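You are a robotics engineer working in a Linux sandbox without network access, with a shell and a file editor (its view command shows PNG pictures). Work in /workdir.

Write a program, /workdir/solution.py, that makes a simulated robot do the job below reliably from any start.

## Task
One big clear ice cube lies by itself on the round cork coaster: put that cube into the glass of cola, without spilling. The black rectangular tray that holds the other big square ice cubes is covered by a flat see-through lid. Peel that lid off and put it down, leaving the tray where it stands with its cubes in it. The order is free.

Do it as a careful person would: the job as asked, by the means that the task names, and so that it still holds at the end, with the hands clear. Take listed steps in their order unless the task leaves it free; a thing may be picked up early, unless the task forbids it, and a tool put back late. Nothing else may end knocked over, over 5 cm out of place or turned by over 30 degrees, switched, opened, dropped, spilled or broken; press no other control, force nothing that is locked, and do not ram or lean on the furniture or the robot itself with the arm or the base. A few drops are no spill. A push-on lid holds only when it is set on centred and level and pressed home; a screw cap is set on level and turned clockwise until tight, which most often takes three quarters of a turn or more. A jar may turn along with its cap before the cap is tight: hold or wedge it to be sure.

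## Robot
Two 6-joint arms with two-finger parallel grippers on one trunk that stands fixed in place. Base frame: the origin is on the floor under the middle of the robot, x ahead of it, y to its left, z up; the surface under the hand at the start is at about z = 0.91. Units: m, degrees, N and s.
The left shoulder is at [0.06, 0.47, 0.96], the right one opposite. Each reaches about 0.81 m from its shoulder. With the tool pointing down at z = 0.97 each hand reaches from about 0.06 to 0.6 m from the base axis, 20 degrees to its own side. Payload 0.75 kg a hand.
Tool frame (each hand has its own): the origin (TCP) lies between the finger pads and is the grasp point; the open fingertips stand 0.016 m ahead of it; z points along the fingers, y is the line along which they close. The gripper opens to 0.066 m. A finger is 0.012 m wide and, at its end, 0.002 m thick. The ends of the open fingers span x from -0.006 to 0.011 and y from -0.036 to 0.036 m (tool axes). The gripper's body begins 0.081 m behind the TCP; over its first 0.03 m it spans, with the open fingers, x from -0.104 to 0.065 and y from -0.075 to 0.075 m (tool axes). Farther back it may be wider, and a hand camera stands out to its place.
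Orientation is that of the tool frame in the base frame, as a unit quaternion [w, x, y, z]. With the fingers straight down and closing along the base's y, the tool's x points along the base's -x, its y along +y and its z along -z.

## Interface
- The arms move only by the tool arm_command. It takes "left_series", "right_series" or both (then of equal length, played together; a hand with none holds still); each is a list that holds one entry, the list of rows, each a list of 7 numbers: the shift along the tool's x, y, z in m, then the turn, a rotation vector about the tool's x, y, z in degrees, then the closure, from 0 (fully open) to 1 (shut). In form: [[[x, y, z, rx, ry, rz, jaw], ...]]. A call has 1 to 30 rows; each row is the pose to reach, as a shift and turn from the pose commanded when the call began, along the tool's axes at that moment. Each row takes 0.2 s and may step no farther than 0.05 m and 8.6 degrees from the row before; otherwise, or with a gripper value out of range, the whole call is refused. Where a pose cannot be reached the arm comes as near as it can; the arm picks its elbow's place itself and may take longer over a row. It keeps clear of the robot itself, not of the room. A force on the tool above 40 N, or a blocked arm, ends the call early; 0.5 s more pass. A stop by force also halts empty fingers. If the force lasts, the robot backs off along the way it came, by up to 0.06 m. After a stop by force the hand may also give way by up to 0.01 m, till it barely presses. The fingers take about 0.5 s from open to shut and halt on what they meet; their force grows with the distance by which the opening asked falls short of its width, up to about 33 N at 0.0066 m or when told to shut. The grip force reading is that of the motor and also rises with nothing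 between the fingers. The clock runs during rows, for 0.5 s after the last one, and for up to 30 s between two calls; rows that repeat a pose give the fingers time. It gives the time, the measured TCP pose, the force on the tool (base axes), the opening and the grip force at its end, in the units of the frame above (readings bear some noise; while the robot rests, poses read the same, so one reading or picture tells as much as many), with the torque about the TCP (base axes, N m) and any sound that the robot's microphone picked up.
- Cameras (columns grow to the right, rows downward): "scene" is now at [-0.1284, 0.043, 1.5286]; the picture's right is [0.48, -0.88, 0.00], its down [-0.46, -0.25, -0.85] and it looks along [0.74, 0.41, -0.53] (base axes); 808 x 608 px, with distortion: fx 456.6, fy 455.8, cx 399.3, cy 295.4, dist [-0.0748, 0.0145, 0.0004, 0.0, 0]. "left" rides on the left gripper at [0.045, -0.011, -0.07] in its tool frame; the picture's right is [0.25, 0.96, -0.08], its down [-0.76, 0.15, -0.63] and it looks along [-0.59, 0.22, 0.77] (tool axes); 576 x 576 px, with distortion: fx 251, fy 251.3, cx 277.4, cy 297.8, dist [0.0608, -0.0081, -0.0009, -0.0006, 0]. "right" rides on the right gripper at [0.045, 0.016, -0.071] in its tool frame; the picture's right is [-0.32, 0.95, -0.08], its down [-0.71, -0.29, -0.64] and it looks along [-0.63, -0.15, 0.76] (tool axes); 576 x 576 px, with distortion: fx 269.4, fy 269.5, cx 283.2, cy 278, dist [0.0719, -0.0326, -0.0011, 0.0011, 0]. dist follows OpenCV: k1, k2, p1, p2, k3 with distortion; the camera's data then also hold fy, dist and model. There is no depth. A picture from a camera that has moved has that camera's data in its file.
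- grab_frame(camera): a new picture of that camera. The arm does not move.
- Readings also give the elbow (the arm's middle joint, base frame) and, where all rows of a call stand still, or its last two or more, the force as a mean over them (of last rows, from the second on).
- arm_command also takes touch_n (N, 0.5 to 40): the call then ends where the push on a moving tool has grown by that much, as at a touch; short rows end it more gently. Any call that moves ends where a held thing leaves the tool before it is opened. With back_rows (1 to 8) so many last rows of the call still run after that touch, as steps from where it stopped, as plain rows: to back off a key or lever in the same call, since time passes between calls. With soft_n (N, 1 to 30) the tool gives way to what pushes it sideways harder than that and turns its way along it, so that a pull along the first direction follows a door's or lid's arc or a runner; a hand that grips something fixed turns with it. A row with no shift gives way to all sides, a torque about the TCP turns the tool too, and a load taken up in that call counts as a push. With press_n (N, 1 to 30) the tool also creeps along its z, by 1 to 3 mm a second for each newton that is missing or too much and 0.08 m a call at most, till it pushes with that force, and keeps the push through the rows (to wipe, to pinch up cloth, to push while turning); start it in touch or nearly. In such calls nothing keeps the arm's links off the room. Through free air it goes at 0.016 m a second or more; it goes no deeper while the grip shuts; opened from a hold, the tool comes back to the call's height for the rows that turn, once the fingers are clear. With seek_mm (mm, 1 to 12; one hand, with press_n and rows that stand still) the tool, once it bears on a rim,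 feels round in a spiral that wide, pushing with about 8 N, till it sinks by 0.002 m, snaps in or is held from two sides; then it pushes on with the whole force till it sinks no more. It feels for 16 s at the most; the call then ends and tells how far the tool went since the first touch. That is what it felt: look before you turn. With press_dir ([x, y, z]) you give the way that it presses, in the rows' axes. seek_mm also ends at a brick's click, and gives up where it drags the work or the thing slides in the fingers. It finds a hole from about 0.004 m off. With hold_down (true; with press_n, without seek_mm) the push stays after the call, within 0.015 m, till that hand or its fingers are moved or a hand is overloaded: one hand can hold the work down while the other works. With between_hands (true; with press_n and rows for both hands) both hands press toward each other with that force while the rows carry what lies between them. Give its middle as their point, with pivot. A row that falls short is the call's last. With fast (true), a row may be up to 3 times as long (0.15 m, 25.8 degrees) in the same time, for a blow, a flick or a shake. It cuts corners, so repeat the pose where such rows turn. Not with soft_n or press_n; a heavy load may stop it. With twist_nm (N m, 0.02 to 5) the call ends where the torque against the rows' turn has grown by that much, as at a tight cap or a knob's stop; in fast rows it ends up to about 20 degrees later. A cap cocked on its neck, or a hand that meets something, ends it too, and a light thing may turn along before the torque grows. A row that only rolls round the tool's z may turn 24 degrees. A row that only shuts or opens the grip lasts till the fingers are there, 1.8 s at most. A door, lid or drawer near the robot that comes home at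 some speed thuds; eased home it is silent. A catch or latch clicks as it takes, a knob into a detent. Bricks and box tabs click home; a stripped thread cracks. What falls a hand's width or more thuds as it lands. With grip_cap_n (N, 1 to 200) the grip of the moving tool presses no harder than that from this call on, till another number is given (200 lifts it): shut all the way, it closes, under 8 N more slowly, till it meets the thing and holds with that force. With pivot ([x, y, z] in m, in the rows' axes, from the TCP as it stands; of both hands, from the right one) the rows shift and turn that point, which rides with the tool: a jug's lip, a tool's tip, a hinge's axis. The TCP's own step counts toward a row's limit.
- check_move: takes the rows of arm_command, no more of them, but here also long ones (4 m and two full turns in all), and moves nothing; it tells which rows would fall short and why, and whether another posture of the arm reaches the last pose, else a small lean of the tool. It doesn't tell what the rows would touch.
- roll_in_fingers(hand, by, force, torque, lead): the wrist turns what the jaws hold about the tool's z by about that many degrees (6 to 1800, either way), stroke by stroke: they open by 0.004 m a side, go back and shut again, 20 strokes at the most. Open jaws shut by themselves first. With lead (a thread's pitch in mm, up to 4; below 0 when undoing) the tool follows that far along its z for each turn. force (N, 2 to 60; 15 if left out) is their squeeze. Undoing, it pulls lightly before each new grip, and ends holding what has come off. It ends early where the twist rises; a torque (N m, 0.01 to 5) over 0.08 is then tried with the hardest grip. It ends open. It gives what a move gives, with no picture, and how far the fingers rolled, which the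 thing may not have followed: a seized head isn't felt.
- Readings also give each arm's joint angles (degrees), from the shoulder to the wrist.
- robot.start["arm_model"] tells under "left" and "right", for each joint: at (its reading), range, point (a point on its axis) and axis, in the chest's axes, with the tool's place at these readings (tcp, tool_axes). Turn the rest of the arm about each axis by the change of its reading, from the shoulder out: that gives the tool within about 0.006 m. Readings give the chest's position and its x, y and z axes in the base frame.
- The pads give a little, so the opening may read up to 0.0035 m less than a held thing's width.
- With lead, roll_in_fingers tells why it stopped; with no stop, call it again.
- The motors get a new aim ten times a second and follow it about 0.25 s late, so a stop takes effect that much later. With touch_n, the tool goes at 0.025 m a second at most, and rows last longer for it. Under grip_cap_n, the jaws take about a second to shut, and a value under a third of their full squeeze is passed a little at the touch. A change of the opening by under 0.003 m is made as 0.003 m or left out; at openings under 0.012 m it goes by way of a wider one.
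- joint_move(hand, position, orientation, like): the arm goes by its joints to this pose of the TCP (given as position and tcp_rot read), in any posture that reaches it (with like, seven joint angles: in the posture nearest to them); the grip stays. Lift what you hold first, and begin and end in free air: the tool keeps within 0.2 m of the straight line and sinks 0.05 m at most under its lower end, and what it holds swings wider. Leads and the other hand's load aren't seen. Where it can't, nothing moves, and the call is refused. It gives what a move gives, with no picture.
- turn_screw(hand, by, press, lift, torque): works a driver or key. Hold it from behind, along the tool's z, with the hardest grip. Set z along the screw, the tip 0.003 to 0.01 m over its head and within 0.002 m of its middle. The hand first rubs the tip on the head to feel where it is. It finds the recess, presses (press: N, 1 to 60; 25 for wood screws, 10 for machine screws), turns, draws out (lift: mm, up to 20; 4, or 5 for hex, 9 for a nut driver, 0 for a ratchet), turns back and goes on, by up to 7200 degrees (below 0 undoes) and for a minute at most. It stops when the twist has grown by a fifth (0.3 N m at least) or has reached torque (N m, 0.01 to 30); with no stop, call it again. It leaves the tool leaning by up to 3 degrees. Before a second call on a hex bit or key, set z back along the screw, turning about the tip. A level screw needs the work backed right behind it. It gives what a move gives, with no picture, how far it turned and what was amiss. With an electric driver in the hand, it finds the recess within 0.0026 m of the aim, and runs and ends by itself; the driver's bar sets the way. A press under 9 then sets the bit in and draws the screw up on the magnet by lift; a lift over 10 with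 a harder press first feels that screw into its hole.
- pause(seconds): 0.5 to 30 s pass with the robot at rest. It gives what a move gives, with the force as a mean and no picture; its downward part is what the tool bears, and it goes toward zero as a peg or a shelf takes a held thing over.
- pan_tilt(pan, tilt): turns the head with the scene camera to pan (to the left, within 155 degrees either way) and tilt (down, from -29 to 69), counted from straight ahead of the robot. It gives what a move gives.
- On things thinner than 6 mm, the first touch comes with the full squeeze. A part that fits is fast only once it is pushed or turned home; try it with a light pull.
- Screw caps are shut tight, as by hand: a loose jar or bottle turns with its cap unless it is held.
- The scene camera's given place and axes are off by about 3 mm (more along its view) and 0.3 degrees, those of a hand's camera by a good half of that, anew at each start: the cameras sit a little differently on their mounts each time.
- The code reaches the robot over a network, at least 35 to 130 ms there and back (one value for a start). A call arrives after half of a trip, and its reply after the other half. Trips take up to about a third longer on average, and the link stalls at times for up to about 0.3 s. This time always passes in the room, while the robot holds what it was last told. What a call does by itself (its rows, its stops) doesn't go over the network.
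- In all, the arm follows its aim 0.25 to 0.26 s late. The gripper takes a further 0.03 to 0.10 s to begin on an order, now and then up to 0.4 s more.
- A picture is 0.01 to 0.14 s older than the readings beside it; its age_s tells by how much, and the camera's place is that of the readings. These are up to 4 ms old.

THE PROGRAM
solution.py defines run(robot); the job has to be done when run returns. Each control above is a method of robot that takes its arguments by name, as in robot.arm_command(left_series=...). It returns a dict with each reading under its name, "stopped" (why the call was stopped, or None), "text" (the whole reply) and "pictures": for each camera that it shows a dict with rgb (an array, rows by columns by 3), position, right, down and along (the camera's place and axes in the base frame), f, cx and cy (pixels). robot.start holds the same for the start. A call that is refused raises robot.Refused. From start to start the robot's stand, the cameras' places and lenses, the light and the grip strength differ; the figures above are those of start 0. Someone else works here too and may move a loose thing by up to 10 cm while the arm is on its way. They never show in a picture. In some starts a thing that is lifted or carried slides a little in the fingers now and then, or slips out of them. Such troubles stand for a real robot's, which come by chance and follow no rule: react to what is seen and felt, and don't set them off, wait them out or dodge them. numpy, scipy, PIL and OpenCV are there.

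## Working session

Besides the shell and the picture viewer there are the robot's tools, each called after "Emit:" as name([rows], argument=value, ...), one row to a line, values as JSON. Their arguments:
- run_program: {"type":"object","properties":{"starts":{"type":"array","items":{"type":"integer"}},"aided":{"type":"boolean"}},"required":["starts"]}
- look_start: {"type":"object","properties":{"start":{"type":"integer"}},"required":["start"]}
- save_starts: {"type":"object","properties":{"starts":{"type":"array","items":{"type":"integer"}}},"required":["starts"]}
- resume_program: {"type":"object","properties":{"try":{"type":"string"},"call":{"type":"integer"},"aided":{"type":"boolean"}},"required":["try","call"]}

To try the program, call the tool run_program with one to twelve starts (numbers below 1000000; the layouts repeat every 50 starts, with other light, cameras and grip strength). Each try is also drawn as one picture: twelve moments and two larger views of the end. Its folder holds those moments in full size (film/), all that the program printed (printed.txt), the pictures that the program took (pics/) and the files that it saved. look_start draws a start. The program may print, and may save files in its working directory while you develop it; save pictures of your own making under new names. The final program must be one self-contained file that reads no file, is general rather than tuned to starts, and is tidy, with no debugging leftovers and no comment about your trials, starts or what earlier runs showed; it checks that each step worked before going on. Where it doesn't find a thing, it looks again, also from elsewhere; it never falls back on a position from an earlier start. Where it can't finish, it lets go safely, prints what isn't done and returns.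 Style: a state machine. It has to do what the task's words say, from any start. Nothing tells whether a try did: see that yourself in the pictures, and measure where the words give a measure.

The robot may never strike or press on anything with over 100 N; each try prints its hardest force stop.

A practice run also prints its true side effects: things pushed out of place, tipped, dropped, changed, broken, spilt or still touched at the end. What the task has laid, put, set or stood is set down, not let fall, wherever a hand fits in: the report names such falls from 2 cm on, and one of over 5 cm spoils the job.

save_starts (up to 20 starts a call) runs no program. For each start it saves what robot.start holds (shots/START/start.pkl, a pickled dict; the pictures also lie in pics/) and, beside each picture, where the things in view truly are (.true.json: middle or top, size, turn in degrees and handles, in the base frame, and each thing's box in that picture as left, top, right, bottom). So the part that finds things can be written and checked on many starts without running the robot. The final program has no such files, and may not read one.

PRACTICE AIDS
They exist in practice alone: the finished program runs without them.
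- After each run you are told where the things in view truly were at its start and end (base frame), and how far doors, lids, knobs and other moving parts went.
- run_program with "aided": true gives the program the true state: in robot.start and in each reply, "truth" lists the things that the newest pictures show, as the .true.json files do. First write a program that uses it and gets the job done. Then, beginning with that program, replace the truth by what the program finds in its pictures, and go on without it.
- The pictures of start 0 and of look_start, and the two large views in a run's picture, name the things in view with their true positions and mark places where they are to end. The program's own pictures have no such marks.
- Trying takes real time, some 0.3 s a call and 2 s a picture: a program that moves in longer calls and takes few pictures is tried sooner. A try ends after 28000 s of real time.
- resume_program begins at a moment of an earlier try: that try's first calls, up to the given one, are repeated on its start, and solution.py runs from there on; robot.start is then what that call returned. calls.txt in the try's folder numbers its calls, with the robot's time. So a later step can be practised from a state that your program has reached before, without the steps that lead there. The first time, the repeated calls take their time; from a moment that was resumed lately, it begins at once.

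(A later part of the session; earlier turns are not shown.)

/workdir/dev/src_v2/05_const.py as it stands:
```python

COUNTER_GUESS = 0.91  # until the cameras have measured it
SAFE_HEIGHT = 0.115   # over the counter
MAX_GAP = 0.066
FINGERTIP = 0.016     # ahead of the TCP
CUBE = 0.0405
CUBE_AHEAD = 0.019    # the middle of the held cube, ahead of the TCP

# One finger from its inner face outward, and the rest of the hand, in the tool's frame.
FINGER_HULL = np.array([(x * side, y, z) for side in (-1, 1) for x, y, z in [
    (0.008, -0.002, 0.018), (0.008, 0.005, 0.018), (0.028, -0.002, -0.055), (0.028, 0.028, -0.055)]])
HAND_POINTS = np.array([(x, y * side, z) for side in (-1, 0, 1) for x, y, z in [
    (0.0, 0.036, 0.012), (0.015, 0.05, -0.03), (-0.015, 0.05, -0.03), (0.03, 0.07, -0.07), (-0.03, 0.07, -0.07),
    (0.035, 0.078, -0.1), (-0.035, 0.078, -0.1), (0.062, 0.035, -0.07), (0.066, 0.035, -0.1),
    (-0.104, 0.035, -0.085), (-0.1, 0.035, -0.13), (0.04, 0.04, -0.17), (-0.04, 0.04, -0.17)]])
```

```bash
cd /workdir && wc -l src/*.py && cat src/00_head.py src/05_const.py src/10_geom.py src/20_arm.py && cat dev/b.sh
```

```text
   12 src/00_head.py
   16 src/05_const.py
   78 src/10_geom.py
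  199 src/20_arm.py
  157 src/30_view.py
  273 src/40_things.py
  189 src/50_bench.py
  431 src/60_job.py
 1355 total
"""Puts the ice cube from the coaster into the cola and peels the lid off the ice tray."""
import itertools
import time
from contextlib import suppress
from enum import Enum, auto
from functools import cached_property

import cv2
import numpy as np
from scipy import ndimage
from scipy.spatial.transform import Rotation


COUNTER_GUESS = 0.91  # until the cameras have measured it
SAFE_HEIGHT = 0.115   # over the counter
MAX_GAP = 0.066
NARROW = 0.012        # the gap with which the fingertips press on the cube
FINGERTIP = 0.016     # ahead of the TCP
CUBE = 0.0405
CUBE_AHEAD = 0.019    # the middle of the held cube, ahead of the TCP

# One finger from its inner face outward, and the rest of the hand, in the tool's frame.
FINGER_HULL = np.array([(x * side, y, z) for side in (-1, 1) for x, y, z in [
    (0.008, -0.002, 0.018), (0.008, 0.005, 0.018), (0.028, -0.002, -0.055), (0.028, 0.028, -0.055)]])
HAND_POINTS = np.array([(x, y * side, z) for side in (-1, 0, 1) for x, y, z in [
    (0.0, 0.036, 0.012), (0.015, 0.05, -0.03), (-0.015, 0.05, -0.03), (0.03, 0.07, -0.07), (-0.03, 0.07, -0.07),
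    (0.035, 0.078, -0.1), (-0.035, 0.078, -0.1), (0.062, 0.035, -0.07), (0.066, 0.035, -0.1),
    (-0.104, 0.035, -0.085), (-0.1, 0.035, -0.13), (0.04, 0.04, -0.17), (-0.04, 0.04, -0.17)]])

# ---------------------------------------------------------------- geometry

UP = np.array([0.0, 0.0, 1.0])
SIDES = np.array([[1.0, 0, 0], [0, 1, 0], [-1, 0, 0], [0, -1, 0]])


def vec(*values):
    return np.array(values, float)


def unit(v):
    return v / (np.linalg.norm(v, axis=-1, keepdims=True) + 1e-12)


def turn(rotvec):
    """Rotation matrix of a rotation vector in radians."""
    return cv2.Rodrigues(np.array(rotvec, float).reshape(3, 1))[0]


def rotvec_of(matrix):
    return Rotation.from_matrix(matrix).as_rotvec()


def rot_z(degrees):
    return turn([0, 0, np.radians(degrees)])


def orthonormal(matrix):
    u, _, vt = np.linalg.svd(np.array(matrix, float))
    return u @ vt


def heading(v):
    return float(np.degrees(np.arctan2(v[1], v[0])))


def wrap(angle, period):
    return (angle + period / 2) % period - period / 2


def ramp(values, low, high):
    return np.clip((values - low) / (high - low), 0, 1)


def tool_axes(yaw, lean=0.0, roll=0.0):
    """Fingers down, then rolled about themselves, then swung out by lean toward the heading yaw."""
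    return rot_z(yaw) @ turn([0, -np.radians(lean), 0]) @ np.diag([-1.0, 1.0, -1.0]) @ rot_z(roll)


class Pose:
    """A rigid placement; a @ b places b, a pose or points, in the frame a."""

    def __init__(self, p=(0, 0, 0), R=None):
        self.p = np.array(p, float)
        self.R = np.eye(3) if R is None else R

    def __matmul__(self, other):
        if isinstance(other, Pose):
            return Pose(self.p + self.R @ other.p, self.R @ other.R)
        return np.asarray(other, float) @ self.R.T + self.p

    def inv(self):
        return Pose(-self.R.T @ self.p, self.R.T)

    def shifted(self, by):
        return Pose(self.p + by, self.R)

    def levelled(self, z):
        return Pose([*self.p[:2], z], rot_z(heading(self.R[:, 0])))

    def toward(self, other, share):
        return Pose(self.p + share * (other.p - self.p), turn(share * rotvec_of(other.R @ self.R.T)) @ self.R)

    def distance(self, other):
        """Metres and degrees between two poses."""
        return np.linalg.norm(other.p - self.p), np.degrees(np.linalg.norm(rotvec_of(other.R @ self.R.T)))


# ---------------------------------------------------------------- the arm

class Setback(Exception):
    """A step did not work."""


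class DeadEnd(Setback):
    """A thing is not where it was looked for, or the hand has no way there."""


class Chain:
    """Kinematics of one arm, from the robot's own model."""

    def __init__(self, start, hand):
        model = start["arm_model"][hand]
        chest = Pose(start["chest position"], np.array(start["chest axes"], float).T)
        self.joints = [i for i, (low, high) in enumerate(model["range"]) if high > low]
        self.rest = np.radians(model["at"])[self.joints]
        self.limits = np.radians(model["range"])[self.joints]
        self.points = chest @ np.array(model["point"])[self.joints]
        self.axes = unit(np.array(model["axis"])[self.joints] @ chest.R.T)
        self.tool = chest @ Pose(model["tcp"], orthonormal(np.array(model["tool_axes"]).T))
        self.shoulder = self.points[1]

    def frames(self, q):
        """The tool's pose and each joint's point and axis."""
        link, points, axes = Pose(), [], []
        for axis, point, angle in zip(self.axes, self.points, q - self.rest):
            points.append(link @ point)
            axes.append(link.R @ axis)
            R = turn(axis * angle)
            link = link @ Pose(point - R @ point, R)
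        return link @ self.tool, np.array(points), np.array(axes)

    def pose(self, q):
        return self.frames(q)[0]

    def solve(self, goal, q, margin=4.0):
        """Joint angles near q that reach the goal with some degrees to spare, or None."""
        q = np.array(q, float)
        for _ in range(40):
            tool, points, axes = self.frames(q)
            miss = np.r_[goal.p - tool.p, rotvec_of(goal.R @ tool.R.T)]
            if np.abs(miss).max() < 2e-5:
                room = np.minimum(q - self.limits[:, 0], self.limits[:, 1] - q)
                return q if np.degrees(room.min()) >= margin else None
            J = np.r_[np.cross(axes, tool.p - points).T, axes.T]
            step = np.linalg.solve(J.T @ J + 1e-6 * np.eye(6), J.T @ miss)
            q += step * min(1.0, 0.4 / np.abs(step).max())
        return None

    def posture(self, goal, elbow=28.0):
        """Joint angles that reach the goal with the wrist bent down and the elbow by that many degrees, or None."""
        wrist = goal @ (self.tool.inv() @ self.points[4])
        q = np.radians([heading(wrist - self.shoulder) * self.axes[0, 2], 30, 70, 0, 50, 0])
        twist = self.pose(q).R.T @ goal.R
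        q[5] = np.arctan2(twist[1, 0] - twist[0, 1], twist[0, 0] + twist[1, 1]) * (self.axes[5] @ self.tool.R[:, 2])
        q = self.solve(goal, q)
        fits = q is not None and np.degrees(q[2]) >= elbow and np.degrees(q[4]) >= 6 and abs(q[3]) < 2.2
        return q if fits else None


class Arm:
    """Moves one hand along straight lines, leading each joint by its sag and friction."""

    def __init__(self, robot, hand):
        self.robot, self.hand = robot, hand
        self.chain = Chain(robot.start, hand)
        self.reading = robot.start
        self.opening = min(self.gap, MAX_GAP)
        self.forget_commands()

    @property
    def pose(self):
        w, x, y, z = self.reading[self.hand + "_tcp_rot"]
        return Pose(self.reading[self.hand + "_position"], Rotation.from_quat([x, y, z, w]).as_matrix())

    @property
    def gap(self):
        return self.reading[self.hand + "_finger_gap"]

    @property
    def angles(self):
        coarse = np.radians(self.reading[self.hand + "_joint angles"])[self.chain.joints]
        fine = self.chain.solve(self.pose, coarse, margin=-5)
        return fine if fine is not None and np.abs(fine - coarse).max() < 0.02 else coarse

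    @property
    def aim(self):
        return self.chain.pose(self.q)

    def forget_commands(self):
        self.q = self.angles
        self.slack = np.zeros(6)
        self.commanded = self.chain.pose(self.q + self.lead(self.q, self.slack))

    def lead(self, q, slack):
        """How far the command has to be ahead of the joints; slack is -1..1 within their friction."""
        points = self.chain.frames(q)[1]
        load = (points[2] - points[1]) @ unit((points[4] - points[1]) * [1, 1, 0])
        sag = vec(0, -0.82 - 3.3 * load, -0.45, 0, 0, 0)
        friction = vec(0.15, 0.8 + 2.2 * load, 0.42, 0.13, 0.22, 0.15)
        return np.radians(sag + friction * slack)

    def plan(self, goals, step=0.025, q=None):
        """Joint angles row by row through the goals, or None where the arm cannot follow."""
        q = self.q if q is None else q
        here, path = self.chain.pose(q), []
        for goal in goals:
            metres, degrees = here.distance(goal)
            count = int(max(1, np.ceil(metres / step), np.ceil(degrees / 5)))
            for i in range(1, count + 1):
                nxt = self.chain.solve(here.toward(goal, i / count), q)
                if nxt is None or np.abs(nxt - q).max() > 1.0:
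                    return None
                parts = int(max(1, np.ceil(np.abs(nxt - q).max() / 0.14)))
                path += [q + (nxt - q) * k / parts for k in range(1, parts + 1)]
                q = nxt
            here = goal
        return path

    def follow(self, path, opening=None, rest=2, **options):
        """Runs a path of joint angles; opening is one gap or one for each row."""
        gaps = np.broadcast_to(self.opening if opening is None else opening, len(path))
        path, gaps = list(path) + [path[-1]] * rest, list(gaps) + [gaps[-1]] * rest
        rows, last = [], self.commanded
        for i, q in enumerate(path):
            ahead = path[min(i + 1, len(path) - 1)] - self.q
            self.slack = np.clip(self.slack + np.degrees(ahead) / 0.2, -1, 1)
            self.q = q
            pose = self.chain.pose(q + self.lead(q, self.slack))
            metres, degrees = last.distance(pose)
            parts = int(max(1, np.ceil(metres / 0.048), np.ceil(degrees / 7.5)))
            rows += [(last.toward(pose, k / parts), gaps[i]) for k in range(1, parts + 1)]
            last = pose
        while rows:
            count = min(30, len(rows))
            while count > 1 and max(self.commanded.distance(pose)[1] for pose, _ in rows[:count]) > 80:
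                count -= 1
            self.send(rows[:count], **options)
            rows = rows[count:]

    def send(self, rows, **options):
        origin, series = self.commanded.inv(), []
        for pose, gap in rows:
            step = origin @ pose
            closure = np.clip(1 - gap / MAX_GAP, 0, 1)
            series.append([float(v) for v in (*step.p, *np.degrees(rotvec_of(step.R)), closure)])
        self.reading = self.robot.arm_command(**{self.hand + "_series": [series]}, **options)
        self.commanded, self.opening = rows[-1]
        metres, degrees = self.pose.distance(self.commanded)
        if self.reading["stopped"] or metres > 0.07 or degrees > 12:
            self.forget_commands()
            raise Setback(f"the {self.hand} arm was stopped: {self.reading['stopped'] or 'it fell short'}")

    def move(self, *goals, step=0.025, **options):
        path = self.plan(goals, step)
        if path is None:
            raise Setback(f"the {self.hand} arm cannot reach {goals[-1].p.round(3)}")
        self.follow(path, **options)

    def swing(self, *postures, step=0.08, **options):
        """Goes through the postures by the joints, easing in and out."""
        corners = np.array([self.q, *postures])
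        way = np.r_[0, np.cumsum(np.abs(np.diff(corners, axis=0)).max(axis=1) + 1e-9)]
        marks = way[-1] * (1 - np.cos(np.linspace(0, np.pi, int(1.4 * way[-1] / step) + 4)[1:])) / 2
        self.follow(np.transpose([np.interp(marks, way, joint) for joint in corners.T]), **options)

    def take_hold(self):
        """Commands the arm to where it is, so that the commanded pose is known exactly."""
        self.forget_commands()
        commanded = self.commanded
        x, y, z, w = (float(v) for v in Rotation.from_matrix(commanded.R).as_quat())
        self.reading = self.robot.joint_move(hand=self.hand, position=commanded.p.tolist(), orientation=[w, x, y, z],
                                             like=[float(v) for v in self.reading[self.hand + "_joint angles"]])
        self.forget_commands()
        if not self.reading["stopped"]:
            self.commanded = commanded

    def lift_off(self, height):
        """Stops pushing down and leads the command up in small steps until the hand has truly risen that far."""
        floor = self.pose.p[2]
        self.q, self.slack = self.angles, np.zeros(6)
        self.follow([self.q], rest=0)
        for _ in range(12):
            if self.pose.p[2] - floor > height:
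                break
            self.send([(self.commanded.shifted(0.002 * UP), self.opening)])
        self.q = self.angles

    def grip(self, opening, rows=4, **options):
        self.send([(self.commanded, opening)] * rows, **options)

    def wait(self, seconds):
        self.reading = self.robot.pause(seconds=seconds)

    def look(self):
        return View(self.robot.grab_frame(camera=self.hand)["pictures"][self.hand], self.pose, self.gap)
cd /workdir; cat src/00_head.py dev/devx.py src/05_const.py src/[1-9]*.py dev/full.py ${1:+dev/$1} > solution.py
```

```bash
cd /workdir && cat src/60_job.py | head -420
```

```text
# ---------------------------------------------------------------- the job

# Ways of the lower fingertip: mm along the tray and above its top, and the hand's lean in degrees.
LID_SIGHTS = [(-140, 100, 55), (-120, 45, 55), (-112, -5, 55)]
LID_PEEL = [(-58, 30, 55), (-47, 38, 52), (-35, 42, 50), (-35, 50, 50), (-35, 55, 50), (-35, 59, 50), (-24, 62, 50),
            (-12, 65, 50), (0, 70, 50), (0, 75, 50), (0, 80, 50), (0, 85, 50), (0, 90, 50), (2, 96, 50), (5, 102, 52),
            (9, 108, 55), (15, 114, 58), (24, 120, 62), (34, 127, 66), (42, 136, 70)]
LID_LIFT = [(42, 150, 72), (40, 168, 72)]
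# The same about the place on the counter where the lid is to lie.
LID_LAY = [(10, 170, 52), (10, 135, 50), (0, 110, 48), (-25, 85, 45), (-50, 55, 43), (-65, 30, 40), (-72, 18, 38)]
LID_LEAVE = [(-75, 14, 25), (-82, 16, 20), (-100, 50, 20)]


def lip_pose(frame, x, z, lean, gap=0.0):
    """The hand with one finger over the other and the lower one's tip at x, z (mm) of the frame."""
    R = tool_axes(0, lean, 90)
    return frame @ Pose(vec(x, 0, z) / 1000 - R @ [0, -gap / 2, FINGERTIP], R)


def backed(hand, by):
    return hand @ Pose([0, 0, -by])


def pointing(point, R, back):
    """The hand with these axes, that far back from a point."""
    return backed(Pose(point, R), back)


class State(Enum):
    BEGIN = auto()
    CHOOSE = auto()
    FIND_CUBE = auto()
    SEEK_CUBE = auto()
    TAKE_CUBE = auto()
    FIND_GLASS = auto()
    RELEASE_CUBE = auto()
    CALM_COLA = auto()
    CHECK_GLASS = auto()
    FIND_TRAY = auto()
    CATCH_LID = auto()
    PEEL_LID = auto()
    FREE_LID = auto()
    LAY_LID = auto()
    CHECK_TRAY = auto()
    BACK_OFF = auto()
    LET_GO = auto()
    RETIRE = auto()
    END = auto()


AFTER_SETBACK = {State.BACK_OFF: State.CHOOSE, State.LET_GO: State.RETIRE, State.RETIRE: State.END}


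class Job:
    """The state machine. Each state is the method of its name, which returns the next state or raises Setback."""

    def __init__(self, robot):
        self.robot, self.bench = robot, Bench(robot)
        self.arm = self.bench.arm
        self.cube_tries, self.lid_tries = 7, 5
        self.cube_done = self.lid_off = self.lid_laid = False
        self.stray = None                # the cube, once it is looked for off the coaster
        self.seen = self.votes = None    # the latest sight of the coaster or the stray cube
        self.cube = None                 # the cube's pose by that sight
        self.grasp = self.held = None    # the hand where it took the cube, and the cube in the hand
        self.rim = self.axes = None      # the latest sight of the glass, and the hand's axes over it
        self.top = self.watch = None     # the latest sight of the tray
        self.covered = None              # the tray's place, chinks and cubes before the lid is touched
        self.peeled = 0                  # steps of the peel that are done

    def run(self):
        state = State.BEGIN
        while state is not State.END:
            try:
                state = getattr(self, state.name.lower())()
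            except (Setback, self.robot.Refused) as trouble:
                print(f"{state.name}: {trouble}")
                state = AFTER_SETBACK.get(state, State.BACK_OFF)
        if not self.cube_done:
            print("Not done: the ice cube is not in the cola.")
        if not self.lid_laid:
            print(f"Not done: the lid is not {'put down' if self.lid_off else 'peeled off'}.")

    def begin(self):
        self.arm.take_hold()
        self.bench.watcher.take_hold()
        self.bench.park(self.bench.watcher)
        return State.CHOOSE

    def choose(self):
        bench = self.bench
        if self.axes is not None and not self.holds_cube():
            return State.CHECK_GLASS
        if not self.cube_done and self.cube_tries > 0:
            self.cube_tries -= 1
            bench.survey(bench.coaster, bench.glass)
            return State.FIND_GLASS if self.holds_cube() else State.FIND_CUBE
        if not self.lid_laid and self.lid_tries > 0 and not self.holds_cube():
            self.lid_tries -= 1
            if self.holds_lid():
                return State.LAY_LID if self.lid_off else State.PEEL_LID
            if not self.lid_off:
                bench.survey(bench.tray)
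                return State.FIND_TRAY
        return State.LET_GO

    # ------------------------------------------------------------ the cube

    def holds_cube(self):
        return abs(self.arm.gap - CUBE) < 0.004 and self.arm.opening < self.arm.gap - 0.0015

    def see_cube(self):
        """Places the cube by one more picture and tells whether that is beyond doubt."""
        before = self.seen
        view, self.seen = self.bench.sight(self.stray or self.bench.coaster, before)
        shift = np.inf if before is None else np.linalg.norm(self.seen.p - before.p)
        if self.stray:
            self.cube = self.seen
            return shift < 0.012
        if shift > 0.025:
            self.votes = CubeVotes()
        self.votes.add(view, self.seen)
        on_coaster, score, lead = self.votes.best()
        self.cube, count = self.seen @ on_coaster, self.votes.count
        return count > 1 and score > 0.1 + 0.2 / count and lead > 0.16 / count

    def close_in(self, middle):
        """Looks for the cube at a place from ever nearer and from both sides; tells whether it is there."""
        bench, self.seen = self.bench, None
        for swing, back in ((0, 0.1), (0, 0.06), (25, 0.06), (-25, 0.06)):
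            options = [(lean + abs(yaw - swing), pointing(middle, tool_axes(bench.bearing(middle) + yaw, lean), back))
                       for lean in range(5, 66, 5) for yaw in (swing, swing / 2)]
            bench.shift_to(bench.easiest(options, lambda hand: [hand], bench.coaster))
            if self.see_cube():
                return True
            middle = self.cube.p if self.stray else self.seen.p + CUBE / 2 * UP
        return False

    def find_cube(self):
        self.stray = None
        return State.TAKE_CUBE if self.close_in(self.bench.coaster.pose.p + CUBE / 2 * UP) else State.SEEK_CUBE

    def seek_cube(self):
        self.stray = StrayCube()
        for place in self.bench.newcomers()[:4]:
            self.stray.pose = Pose(place)
            with suppress(DeadEnd):
                if self.close_in(place):
                    return State.TAKE_CUBE
        raise Setback("the ice cube is nowhere to be seen")

    def take_cube(self):
        """Takes the cube by two faces, as upright as the arm allows; skewed fingers go deeper and turn it."""
        arm, bench, cube = self.arm, self.bench, self.cube
        level = np.eye(3) if self.stray else self.seen.R
        bearing = bench.bearing(cube.p)
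        faces = [wrap(heading(axis) + quarter - bearing, 360)
                 for axis in cube.R.T if abs(axis[2]) < 0.4 for quarter in (-90, 90)]
        options = []
        for face, skew, lean in itertools.product(faces, range(0, 25, 3), range(5, 61, 5)):
            R = level @ tool_axes(bearing + face - np.sign(face) * skew, lean)
            ahead = CUBE_AHEAD - 0.0007 * min(skew, 9)
            options.append((lean + 2.5 * skew + 0.1 * abs(face), pointing(cube.p, R, ahead)))
        grasp = bench.easiest(options, lambda hand: [backed(hand, by) for by in (0, 0.022, 0.045)], bench.coaster)
        bench.shift_to(backed(grasp, 0.045))
        self.see_cube()
        metres, degrees = cube.distance(self.cube)
        if metres > 0.025 or abs(wrap(degrees, 90)) > 20:
            raise Setback("the ice cube does not lie as it seemed to")
        self.grasp = grasp.shifted(self.cube.p - cube.p)
        x, _, z = min(cube.R.T @ grasp.R, key=lambda axis: abs(axis[1]))
        self.held = Pose(grasp.inv() @ cube.p, turn([0, np.arctan2(x, z), 0]))
        arm.move(backed(self.grasp, 0.028), self.grasp, step=0.008)
        arm.grip(0, rows=5, grip_cap_n=12)
        if not self.holds_cube():
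            raise Setback("the fingers did not close on the cube's faces")
        arm.move(backed(self.grasp, 0.01).shifted(0.015 * UP), step=0.008)
        return State.FIND_GLASS

    def over_glass(self, height, point=(0, 0, FINGERTIP)):
        """The hand with a point of the tool that high over the middle of the rim."""
        return Pose(self.rim.p + height * UP - self.axes @ point, self.axes)

    def find_glass(self):
        arm, bench, glass = self.arm, self.bench, self.bench.glass
        self.rim, before = glass.pose, None
        for height in (0.06, 0.035, 0.035, 0.035):
            ends = [self.rim.p + z * UP for z in (height, -0.04)]
            options = [(1.5 * lean, tool_axes(bench.bearing(self.rim.p), lean)) for lean in range(0, 51, 3)]
            self.axes = bench.easiest(options, lambda axes: [pointing(end, axes, CUBE_AHEAD) for end in ends], glass)
            if before is None:
                bench.travel(arm, self.over_glass(height, self.held.p), hanging=0.045)
            else:
                arm.move(self.over_glass(height, self.held.p), step=0.012)
            if not self.holds_cube():
                raise Setback("the cube has slipped out of the fingers")
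            view, self.rim = bench.sight(glass, before)
            if before and np.linalg.norm(before.p - self.rim.p) < 0.008:
                self.held.p = held_cube(view, self.held)
                return State.RELEASE_CUBE
            before = self.rim
        raise Setback("the views of the glass do not agree")

    def dip(self, depth, step, gaps=()):
        """The fingers go through the gaps, narrow, and then go that deep into the glass, on past a stop."""
        arm = self.arm
        for first in (gaps, ()):
            path = arm.plan([self.over_glass(-depth)], step) or [arm.q]
            try:
                arm.follow([arm.q] * len(first) + path, [*first] + [NARROW] * len(path), grip_cap_n=200)
                break
            except Setback:
                arm.take_hold()

    def release_cube(self):
        """Left to itself, a cube this big can go on rocking until the cola slops over, so it is held down at once."""
        arm = self.arm
        arm.move(*(self.over_glass(height, self.held.p) for height in (0.03, 0.002 - self.held.p[2])), step=0.005)
        arm.grip(arm.gap - 0.0025, rows=1)
        self.dip(0.04, 0.01, (CUBE + 0.0055, NARROW))
        return State.CALM_COLA

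    def cola_calms(self):
        """Watches the cola until it is still, or until the waves prove to last."""
        waves = []
        for _ in range(7):
            waves.append(self.bench.glass.waves([self.arm.look() for _ in range(3)], self.rim))
            if len(waves) > 1 and (max(waves[-2:]) < 0.04 or min(waves[-2:]) > 0.4):
                break
            time.sleep(0.3)
        return waves[-1] < 0.15

    def calm_cola(self):
        """Keeps the cube under, just off the bottom, until the cola is calm; then lets it up slowly."""
        for rounds_left in reversed(range(8)):
            self.arm.lift_off(0.002)
            self.arm.wait(1)
            if self.cola_calms() or not rounds_left:
                self.dip(0.004, 0.001)
                if self.cola_calms() or not rounds_left:
                    break
            self.dip(0.042, 0.01)
        self.arm.move(self.over_glass(0.015), step=0.008)
        return State.CHECK_GLASS

    def check_glass(self):
        glass, post, self.axes = self.bench.glass, self.over_glass(0.04), None
        self.bench.travel(self.arm, post)
        self.arm.grip(MAX_GAP, rows=1)
        view = self.arm.look()
        if glass.ice_shown(view, glass.match(view, [self.rim]) or self.rim) > 0.9:
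            self.cube_done, glass.level = True, glass.iced_level
        return State.CHOOSE

    # ------------------------------------------------------------ the lid

    def holds_lid(self):
        return self.arm.opening == 0 and 0.0008 < self.arm.gap < 0.0036

    def view_tray(self):
        """The tray's place, the blackness of its chinks and the number of cubes in it."""
        bench = self.bench
        for _ in range(2):
            expected = bench.tray.pose
            bench.travel(self.arm, lip_pose(expected, *LID_SIGHTS[0], MAX_GAP), opening=MAX_GAP, grip_cap_n=200)
            view, self.top = bench.sight(bench.tray)
            if bench.tray.pose is expected:
                break
        return (self.top.p, *bench.tray.inspect(view, self.top))

    def find_tray(self):
        shown = self.view_tray()
        self.covered = self.covered or shown
        if np.sum(shown[1] > self.covered[1] + 0.4) >= 5:
            self.lid_off = True
            return State.CHOOSE
        self.watch, self.peeled = TrayWatch(self.bench), 0
        return State.CATCH_LID

    def tip(self, x, z):
        return lip_pose(self.top, x, z, 55, 0.03)

    def leave_lip(self):
        self.arm.move(self.tip(-67, 10), opening=0.03, rest=3)
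        self.arm.move(self.tip(-72, 4), self.tip(-105, 4), step=0.004)

    def catch_lid(self):
        """The lower finger slides up the tray's end wall and past its flange, taking the lid's lip along."""
        arm, bench = self.arm, self.bench
        for wall in (-79, -77, -80):
            for sight in LID_SIGHTS[1:]:
                arm.move(lip_pose(self.top, *sight, MAX_GAP), opening=MAX_GAP)
                before, self.top = self.top, bench.sight(bench.tray, self.top)[1]
                if np.linalg.norm(before.p - self.top.p) > 0.025:
                    raise Setback("the tray has been moved")
            arm.move(self.tip(-100, -15), opening=0.03, step=0.008)
            self.watch.note_rest()
            arm.move(self.tip(wall, -15), step=0.003)
            for more in range(5):
                arm.move(self.tip(wall - 0.5 * more, 15 + 3 * more), step=0.001, rest=5)
                if (self.watch.pitch() or 0) < 2.2:
                    break
            for _ in range(2):
                arm.move(self.tip(-67, 10), opening=0.03, step=0.003)
                arm.move(lip_pose(self.top, -66, 16, 55), opening=0, rest=4)
                if arm.gap < 0.0036:
                    break
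            if self.holds_lid():
                return State.PEEL_LID
            self.leave_lip()
        raise Setback("the lid's lip does not come between the fingers")

    def peel_lid(self):
        """Pulls the lid up and over step by step, against any slide of the tray; waits where the tray rises."""
        arm, patience = self.arm, 400
        for waypoint in LID_PEEL[self.peeled:]:
            against = Pose([-np.clip(self.watch.slide, -0.02, 0.02), 0, 0])
            arm.move(lip_pose(self.top @ against, *waypoint), step=0.002)
            for _ in range(15):
                if not self.holds_lid():
                    raise Setback("the lid has slipped out of the fingers")
                pitch = self.watch.pitch()
                if pitch is None:
                    arm.wait(15)
                if abs(pitch or 0) < 3 or patience <= 0:
                    break
                arm.wait(6)
                patience -= 6
            self.peeled += 1
        return State.FREE_LID

    def free_lid(self):
        """The lid's far end can stay hooked under the flange, so it is swung about a corner before it is lifted."""
        def pitch_at(frame, waypoint):
            self.arm.move(lip_pose(frame, *waypoint), step=0.002)
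            return self.watch.pitch() or 0

        way = np.copysign(1, self.bench.bearing(self.top.p) - heading(self.top.R[:, 0]))
        for swing in way * vec(10, 20, -12, 26):
            corner = Pose(Tray.half * [1, np.sign(swing), 0])
            swung = self.top @ corner @ Pose(R=rot_z(swing)) @ corner.inv()
            if self.arm.plan([lip_pose(swung, *waypoint) for waypoint in LID_LIFT]):
                resting = pitch_at(swung, LID_PEEL[-1])
                if all(abs(pitch_at(swung, waypoint) - resting) < 2.5 for waypoint in LID_LIFT):
                    self.lid_off = True
                    return State.LAY_LID
                self.arm.move(lip_pose(swung, *LID_PEEL[-1]), step=0.002)
        raise Setback("the lid's far end does not come free")

    def lid_place(self):
        """A frame on bare counter, on the arm's side of the tray, in which the lid can be laid."""
        bench = self.bench
        views = [bench.overviews[-1], bench.head_view()]
        sheet = np.array([[(x, y, 0) for x in np.linspace(-0.1, 0.13, 24)] for y in np.linspace(-0.065, 0.065, 14)])
        options = []
        for x, y, swing in itertools.product(np.arange(-0.06, 0.13, 0.02), np.arange(0.14, 0.43, 0.02), (-25, 0, 25)):
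            middle = bench.foot(bench.tray.pose @ vec(x, y, 0))
            place = Pose(middle, rot_z(bench.bearing(middle) + swing))
            room = bench.clearance(place @ sheet)
            if room > 0.02:
                cost = 100 * np.hypot(x, y) + 0.2 * abs(swing) + 500 * max(0, 0.05 - room)
                options.append((cost + 60 * (1 - bench.bare_share(place @ sheet, views)), place))
        return bench.easiest(options, lambda frame: [lip_pose(frame, *point) for point in LID_LAY + LID_LEAVE])

    def lay_down(self, place):
        """Sets the hanging lid on its far edge, draws it out flat and slips the lower finger from under it."""
        arm = self.arm
        self.bench.travel(arm, lip_pose(place, *LID_LAY[0]), hanging=0.15, step=0.05)
        if not self.holds_lid():
            raise Setback("the lid has slipped out of the fingers")
        arm.move(*(lip_pose(place, *point) for point in LID_LAY[1:]), step=0.006)
        arm.move(lip_pose(place, *LID_LAY[-1], 0.024), opening=0.024, step=0.004, rest=3)
        arm.move(*(lip_pose(place, *point, 0.024) for point in LID_LEAVE), step=0.004)

    def lay_lid(self):
        self.lay_down(self.lid_place())
        self.arm.grip(0, rows=1)
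        if self.holds_lid():
            raise Setback("the lid clings to the fingers")
        self.lid_laid = True
        return State.CHECK_TRAY

    def check_tray(self):
        place, _, cubes = self.view_tray()
        if np.linalg.norm(place - self.covered[0]) > 0.05:
            print("The tray no longer stands where it stood.")
        if cubes < self.covered[2]:
            print("Not all of the cubes are to be seen in the tray.")
        return State.CHOOSE

    # ------------------------------------------------------------ leaving

    def back_off(self):
        arm = self.arm
        arm.take_hold()
        self.bench.watcher.take_hold()
        if self.holds_lid():
            return State.CHOOSE
        self.lid_off = self.lid_laid
        if not self.holds_cube():
            arm.grip(min(arm.gap + 0.008, MAX_GAP), rows=1)
        arm.move(backed(arm.aim, 0.04), step=0.008)
        return State.CHOOSE

    def let_go(self):
        """What is still in the hand goes back to where it was taken from."""
        arm = self.arm
        if self.holds_cube():
            clear = backed(self.grasp, 0.02).shifted(0.02 * UP)
            self.bench.travel(arm, clear, hanging=0.045)
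            arm.move(self.grasp, step=0.005)
            arm.grip(MAX_GAP, rows=1)
            arm.move(clear, step=0.008)
            return State.CHOOSE
        if self.holds_lid() and self.lid_off:
            self.lay_down(self.top)
        elif self.holds_lid():
            arm.move(*(lip_pose(self.top, *waypoint) for waypoint in LID_PEEL[self.peeled::-1]), step=0.005)
```

```bash
cd /workdir && tail -n +420 src/60_job.py && cat src/30_view.py src/50_bench.py
```

```text
            arm.move(*(lip_pose(self.top, *waypoint) for waypoint in LID_PEEL[self.peeled::-1]), step=0.005)
            self.leave_lip()
        return State.RETIRE

    def retire(self):
        self.bench.park(self.bench.watcher)
        self.bench.park(self.arm)
        return State.END


def run(robot):
    Job(robot).run()


# ---------------------------------------------------------------- pictures

def blur(image, sigma):
    return cv2.GaussianBlur(image, (0, 0), sigma)


def gradient(image, sigma):
    """The gradient as complex numbers, x + iy."""
    smooth = blur(image, sigma)
    return (cv2.Scharr(smooth, cv2.CV_32F, 1, 0) + 1j * cv2.Scharr(smooth, cv2.CV_32F, 0, 1)) / 32


def rising_edges(image, noise):
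    """Gradients measured against their surroundings."""
    g = gradient(image, 0.8)
    return g / np.sqrt(4 * blur(np.abs(g) ** 2, 5) + noise ** 2)


class View:
    """One picture with its camera; pixels are complex numbers, column + i * row."""

    def __init__(self, picture, hand=None, gap=0.0):
        self.rgb = np.asarray(picture["rgb"], np.float32)
        axes = np.array([picture[name] for name in ("right", "down", "along")]).T
        self.pose = Pose(picture["position"], orthonormal(axes))
        self.focal = picture["f"], picture.get("fy", picture["f"])
        self.centre = picture["cx"] + 1j * picture["cy"]
        self.dist = picture.get("dist", np.zeros(5))
        self.hand = hand
        self.free = np.ones(self.rgb.shape[:2], np.float32)
        if hand is not None:
            for side in (-1, 1):
                corners = hand @ ((FINGER_HULL + [0, gap / 2, 0]) * [1, side, 1])
                pixels = self.project(corners, distort=False)
                cv2.fillConvexPoly(self.free, cv2.convexHull(np.int32(np.c_[pixels.real, pixels.imag])), 0)

    def project(self, points, distort=True):
        local = (np.asarray(points) - self.pose.p) @ self.pose.R
        depth = np.maximum(local[..., 2], 2e-3)
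        x, y = local[..., 0] / depth, local[..., 1] / depth
        if distort:
            k1, k2, p1, p2, k3 = self.dist
            x, y = np.clip(x, -3, 3), np.clip(y, -3, 3)
            r2 = np.minimum(x * x + y * y, 2.5)
            radial = 1 + r2 * (k1 + r2 * (k2 + r2 * k3))
            x, y = (x * radial + 2 * p1 * x * y + p2 * (r2 + 2 * x * x),
                    y * radial + 2 * p2 * x * y + p1 * (r2 + 2 * y * y))
        return self.centre + x * self.focal[0] + 1j * y * self.focal[1]

    def sample(self, image, pixels):
        """The image at a table of pixels; zero outside the picture."""
        if np.iscomplexobj(image):
            return self.sample(image.real, pixels) + 1j * self.sample(image.imag, pixels)
        return cv2.remap(np.float32(image), np.float32(pixels.real), np.float32(pixels.imag), cv2.INTER_LINEAR)

    @cached_property
    def balanced(self):
        """Logarithms of the colours, without the cast and the exposure of the mostly grey room."""
        logs = np.log(self.rgb + 12)
        light = logs.mean(axis=2)
        middling = (self.free > 0) & (light > np.log(55)) & (light < np.log(200))
        if middling.sum() < 1000:
            middling = self.free > 0
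        return logs - np.median((logs - light[..., None])[middling], axis=0) - np.median(light[middling])

    @cached_property
    def light(self):
        return self.balanced.mean(axis=2)

    @cached_property
    def warmth(self):
        return self.balanced[..., 0] - self.balanced[..., 2]

    @cached_property
    def light_edges(self):
        return rising_edges(self.light, 0.03)

    @cached_property
    def cork_edges(self):
        return rising_edges(self.light + np.minimum(self.warmth, 0.3), 0.08)

    @cached_property
    def cola_edges(self):
        return rising_edges(np.minimum(self.warmth, 0.4) - self.light, 0.06)

    @cached_property
    def faint_edges(self):
        """Squared gradients, alike for steps and thin lines of either sign; bold edges are played down."""
        slope = gradient(self.light, 0.4)
        lines = sum(gradient(np.float32(part), 0.1) ** 2 for part in (slope.real, slope.imag))
        pink = self.balanced @ np.float32([0.75, -1, 0.25])
        squared = slope ** 2 + 0.7 * lines + 3 * gradient(self.warmth, 0.7) ** 2 + 80 * gradient(pink, 1.8) ** 2
        bold = blur(np.abs(gradient(self.light, 1.5)) ** 2, 1.5) / 0.1 ** 2
        return squared / (0.6 * np.abs(squared) + 0.6 * blur(np.abs(squared), 3) + 0.004 ** 2) / (1 + bold ** 2)


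class Contour:
    """Points along an outline, each with a step along it and one to the side on which the edge rises."""

    def __init__(self, edges, points, along, rising, weight=1.0):
        self.edges, self.weight = edges, weight
        self.points, self.along, self.rising = np.broadcast_arrays(points, along, rising)

    def trace(self, view, pose, offsets):
        """Points, their normals in the picture, edge strength and visibility at offsets along these, weights."""
        points = pose @ self.points
        pixels = view.project(points)
        normals = 1j * (view.project(pose @ (self.points + 1e-4 * self.along)) - pixels)
        rising = view.project(pose @ (self.points + 1e-4 * self.rising)) - pixels
        normals *= np.where((rising * normals.conj()).real < 0, -1, 1) / (np.abs(normals) + 1e-12)
        table = pixels[:, None] + normals[:, None] * offsets
        order = 2 if self.edges == "faint_edges" else 1
        strength = (view.sample(getattr(view, self.edges), table) * normals.conj()[:, None] ** order).real
        return points, normals, strength, view.sample(view.free, table), np.full(len(points), self.weight)


def fit(view, shape, guess, frame, shift, swing):
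    """The pose near the guess at which the shape's contours best follow the edges, and how well they do.

    shift (m) and swing (degrees) are the doubts about the guess along and about the frame's axes.
    """
    random = np.random.default_rng(0)
    doubt = np.r_[np.broadcast_to(shift, 3), np.radians(np.broadcast_to(swing, 3))]

    def moved(change):
        return frame @ Pose(change[:3] * doubt[:3], turn(change[3:] * doubt[3:])) @ frame.inv() @ guess

    def traced(pose, offsets):
        parts = [contour.trace(view, pose, offsets) for contour in shape(pose.inv() @ view.pose.p)]
        return [np.concatenate(column) for column in zip(*parts)]

    change = np.zeros(6)
    for reach in (60, 14, 5):
        offsets = np.linspace(-reach, reach, 121)
        points, normals, strength, seen, weights = traced(moved(change), offsets)
        motions = [*frame.R.T] + [np.cross(axis, points - frame.p) for axis in frame.R.T]
        slopes = np.array([((view.project(points + 1e-4 * m) - view.project(points)) * normals.conj()).real
                           for m in motions]) * doubt[:, None] / 1e-4
        used = seen[:, 60] > 0
        if used.sum() < 20:
            return guess, 0.0
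        slopes, gains = slopes[:, used], (strength * seen * weights[:, None])[used] / weights[used].sum()
        metric = slopes @ slopes.T / used.sum()
        mean, spread = change, np.linalg.inv(np.eye(6) + metric / (reach / 3) ** 2)
        for _ in range(12):
            width = 0.22 * np.sqrt(np.trace(metric @ spread)) * 60 / reach
            table = ndimage.gaussian_filter1d(ndimage.maximum_filter1d(gains, 1 + 2 * int(width)), width + 0.3)
            trials = random.multivariate_normal(mean, spread, 1500)
            columns = np.clip(np.rint((trials - change) @ slopes * 60 / reach + 60).astype(int), 0, 120)
            scores = table[np.arange(len(table)), columns].sum(axis=1) - 0.003 * (trials ** 2).sum(axis=1)
            best = trials[np.argsort(scores)[-100:]]
            mean, spread = best.mean(axis=0), 0.8 * np.cov(best.T) + 0.2 * spread
        change = mean
    _, _, strength, seen, weights = traced(moved(change), np.zeros(1))
    return moved(change), float(weights @ (strength * seen)[:, 0] / max(weights @ seen[:, 0], 0.7 * weights.sum()))


# ---------------------------------------------------------------- the workplace

class Bench:
    """What is known of the counter, and the ways to look and move over it. The left arm works, the right watches."""

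    def __init__(self, robot):
        self.robot = robot
        self.arm, self.watcher = Arm(robot, "left"), Arm(robot, "right")
        self.things = self.tray, self.glass, self.coaster = Tray(), Glass(), Coaster()
        self.counter = COUNTER_GUESS
        self.overviews = []

    def foot(self, point):
        return vec(*point[:2], self.counter)

    @property
    def middle(self):
        return self.foot(self.arm.chain.shoulder + vec(0.4, -0.15, 0))

    def bearing(self, point):
        return heading(point - self.arm.chain.shoulder)

    def clearance(self, points, ignore=None):
        return min(thing.clearance(points) for thing in self.things if thing is not ignore)

    def room(self, hands, ignore=None):
        return self.clearance(np.concatenate([hand @ HAND_POINTS for hand in hands]), ignore)

    def head_view(self):
        return View(self.robot.grab_frame(camera="scene")["pictures"]["scene"])

    def overview(self):
        self.park(self.arm)
        self.overviews.append(self.head_view())
        return self.overviews[-1]

    def outlooks(self):
        """One view of the counter after another."""
        yield self.overview()
        yield self.arm.look()
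        pan, tilt = self.robot.start["head pan, tilt"]
        for turned in (pan - 20, pan + 20):
            self.robot.pan_tilt(pan=turned, tilt=42)
            view = self.head_view()
            self.robot.pan_tilt(pan=pan, tilt=tilt)
            yield view
        for bearing in [self.bearing(thing.pose.p) for thing in self.things if thing.pose] + [-20, -45]:
            self.park(self.arm, bearing, 20)
            yield self.arm.look()
            yield self.head_view()

    def survey(self, *needed):
        """Looks from one place after another until all things are known and the needed ones are seen anew."""
        unseen = list(self.things)
        for view in self.outlooks():
            unseen = [thing for thing in unseen if not self.spot(thing, view)]
            if all(thing.pose and thing not in needed for thing in unseen):
                return
        for thing in needed:
            if thing.pose is None:
                raise Setback(f"the {thing.name} is nowhere to be seen")

    def spot(self, thing, view):
        """Looks for a thing all over a distant view. The tray's size tells the height of the counter."""
        pose = thing.match(view, thing.guesses(view, self.middle, 0.6), 0.025)
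        if pose is None or thing.score < thing.sure_score - 0.03:
            return False
        if thing is self.tray and view.hand is None and abs(pose.p[2] - thing.height - COUNTER_GUESS) < 0.025:
            self.counter = pose.p[2] - thing.height
        scale = (self.counter + thing.height - view.pose.p[2]) / (pose.p[2] - view.pose.p[2])
        if abs(scale - 1) > 0.15:
            return False
        if thing is self.coaster and view.hand is None:
            thing.radius *= scale
        thing.pose = Pose(view.pose.p + scale * (pose.p - view.pose.p), pose.R).levelled(self.counter + thing.height)
        return True

    def sight(self, thing, guess=None):
        """A close view and the thing's pose in it. That pose shares the errors of the hand's readings."""
        view = self.arm.look()
        pose = guess and thing.match(view, [guess])
        if not pose or thing.score < thing.sure_score:
            around = thing.guesses(view, thing.pose.p - thing.height * UP, 0.14)
            pose = thing.match(view, [pose or thing.pose] + around)
        if not pose:
            raise DeadEnd(f"the {thing.name} is not where it seemed to be")
        if np.linalg.norm(pose.p - thing.pose.p) > 0.035:
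            thing.pose = pose.levelled(thing.pose.p[2])
        return view, pose

    def newcomers(self):
        """Where cube-sized things have turned up since the first overview, about the way from coaster to glass."""
        view, first = self.overview(), self.overviews[0]
        change = np.minimum(np.abs(blur(view.light - first.light - np.median(view.light - first.light), 1.5)), 0.3)
        way, places = np.linspace(self.coaster.pose.p, self.glass.pose.p, 10), []
        for place in Plan(view, Pose(self.middle + CUBE / 2 * UP), 0.6).spots(change, 0.6 * CUBE, 0.015, 30):
            ray = view.pose.p - place
            on_tray = place + self.tray.height * ray / ray[2]
            if self.tray.clearance(self.foot(on_tray)) < 0:
                places.append(on_tray)
            if np.linalg.norm(way - place, axis=1).min() < 0.18 and self.clearance(place, self.coaster) > -0.015:
                places.append(place)
        return places

    def bare_share(self, points, views):
        """The share of a table of points that any of the views shows as plain grey counter."""
        bare = [view.sample((view.light > -0.9) & (np.abs(view.warmth) < 0.3), view.project(points)) for view in views]
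        return np.max(bare, axis=0).mean()

    def easiest(self, options, route, ignore=None):
        """Of (cost, choice) pairs the best choice whose route the hand can follow, clear of the things."""
        least, best = np.inf, None
        for cost, choice in sorted(options, key=lambda option: option[0]):
            if cost >= least:
                break
            poses = route(choice)
            room = self.room(poses, ignore)
            if room < 0.005:
                continue
            postures = list(itertools.takewhile(lambda q: q is not None, map(self.arm.chain.posture, poses)))
            if len(postures) == len(poses):
                cost += 3 * max(0, 48 - np.degrees(min(q[2] for q in postures))) + 1000 * max(0, 0.025 - room)
                if cost < least:
                    least, best = cost, choice
        if best is None:
            raise DeadEnd("the hand has no way to get there")
        return best

    def travel(self, arm, goal, hanging=0.03, **options):
        """Goes to the goal by the joints, with the shoulder raised so that the hand passes over everything."""
        end = arm.chain.posture(goal)
        if end is None:
            raise Setback(f"the {arm.hand} arm cannot reach {goal.p.round(3)}")

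        def raised(q):
            while q[1] > arm.chain.limits[1, 0]:
                pose = arm.chain.pose(q)
                if min((pose @ HAND_POINTS)[:, 2].min(), pose.p[2] - hanging) > self.counter + SAFE_HEIGHT:
                    break
                q = q - vec(0, 0.01, 0, 0, 0, 0)
            return q

        arm.swing(*map(raised, np.linspace(arm.q, end, 5)), end, **options)

    def shift_to(self, goal):
        """Moves the working hand straight to a goal nearby where there is room, and over the top otherwise."""
        here = self.arm.aim
        room = self.room([here.toward(goal, share) for share in np.linspace(0, 1, 12)], self.coaster)
        if here.distance(goal)[0] < 0.1 and room > 0.015 and self.arm.plan([goal]):
            self.arm.move(goal, opening=MAX_GAP)
        else:
            self.travel(self.arm, goal, opening=MAX_GAP)

    def park(self, arm, bearing=0.0, lean=0.0):
        """Folds an arm up over the counter, out of the way of the other one and of the head camera."""
        place = arm.chain.shoulder + rot_z(bearing) @ vec(0.22 + 0.003 * lean, 0, 0.2)
        self.travel(arm, Pose(place, tool_axes(bearing, lean)))


class TrayWatch:
    """The right hand's camera, posted beside the tray to tell when it slides or one end leaves the counter."""

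    def __init__(self, bench):
        self.arm, self.tray = bench.watcher, bench.tray
        self.resting, self.slide = None, 0.0
        tray = self.tray.pose
        for place in np.linspace(tray @ vec(-0.03, -0.23, 0.15), self.arm.chain.shoulder + vec(0.25, 0, 0.2), 25):
            post = Pose(place, tool_axes(heading(tray.p - place), 38))
            if self.arm.chain.posture(post, elbow=45) is not None:
                bench.travel(self.arm, post)
                break

    def follow(self, view, flat):
        return fit(view, self.tray.walls, flat, flat, (0.01, 0.003, 0.004), (0.2, 4, 0.5))[0]

    def note_rest(self):
        view = self.arm.look()
        pose = self.tray.match(view, [self.tray.pose], 0.012)
        self.resting, self.slide = pose and self.follow(view, pose), 0.0

    def pitch(self):
        """Degrees by which the near end has risen, or None where the tray is out of sight."""
        if self.resting is None:
            return None
        change = self.resting.inv() @ self.follow(self.arm.look(), self.resting @ Pose([self.slide, 0, 0]))
        self.slide = change.p[0]
        return np.degrees(rotvec_of(change.R)[1])
```

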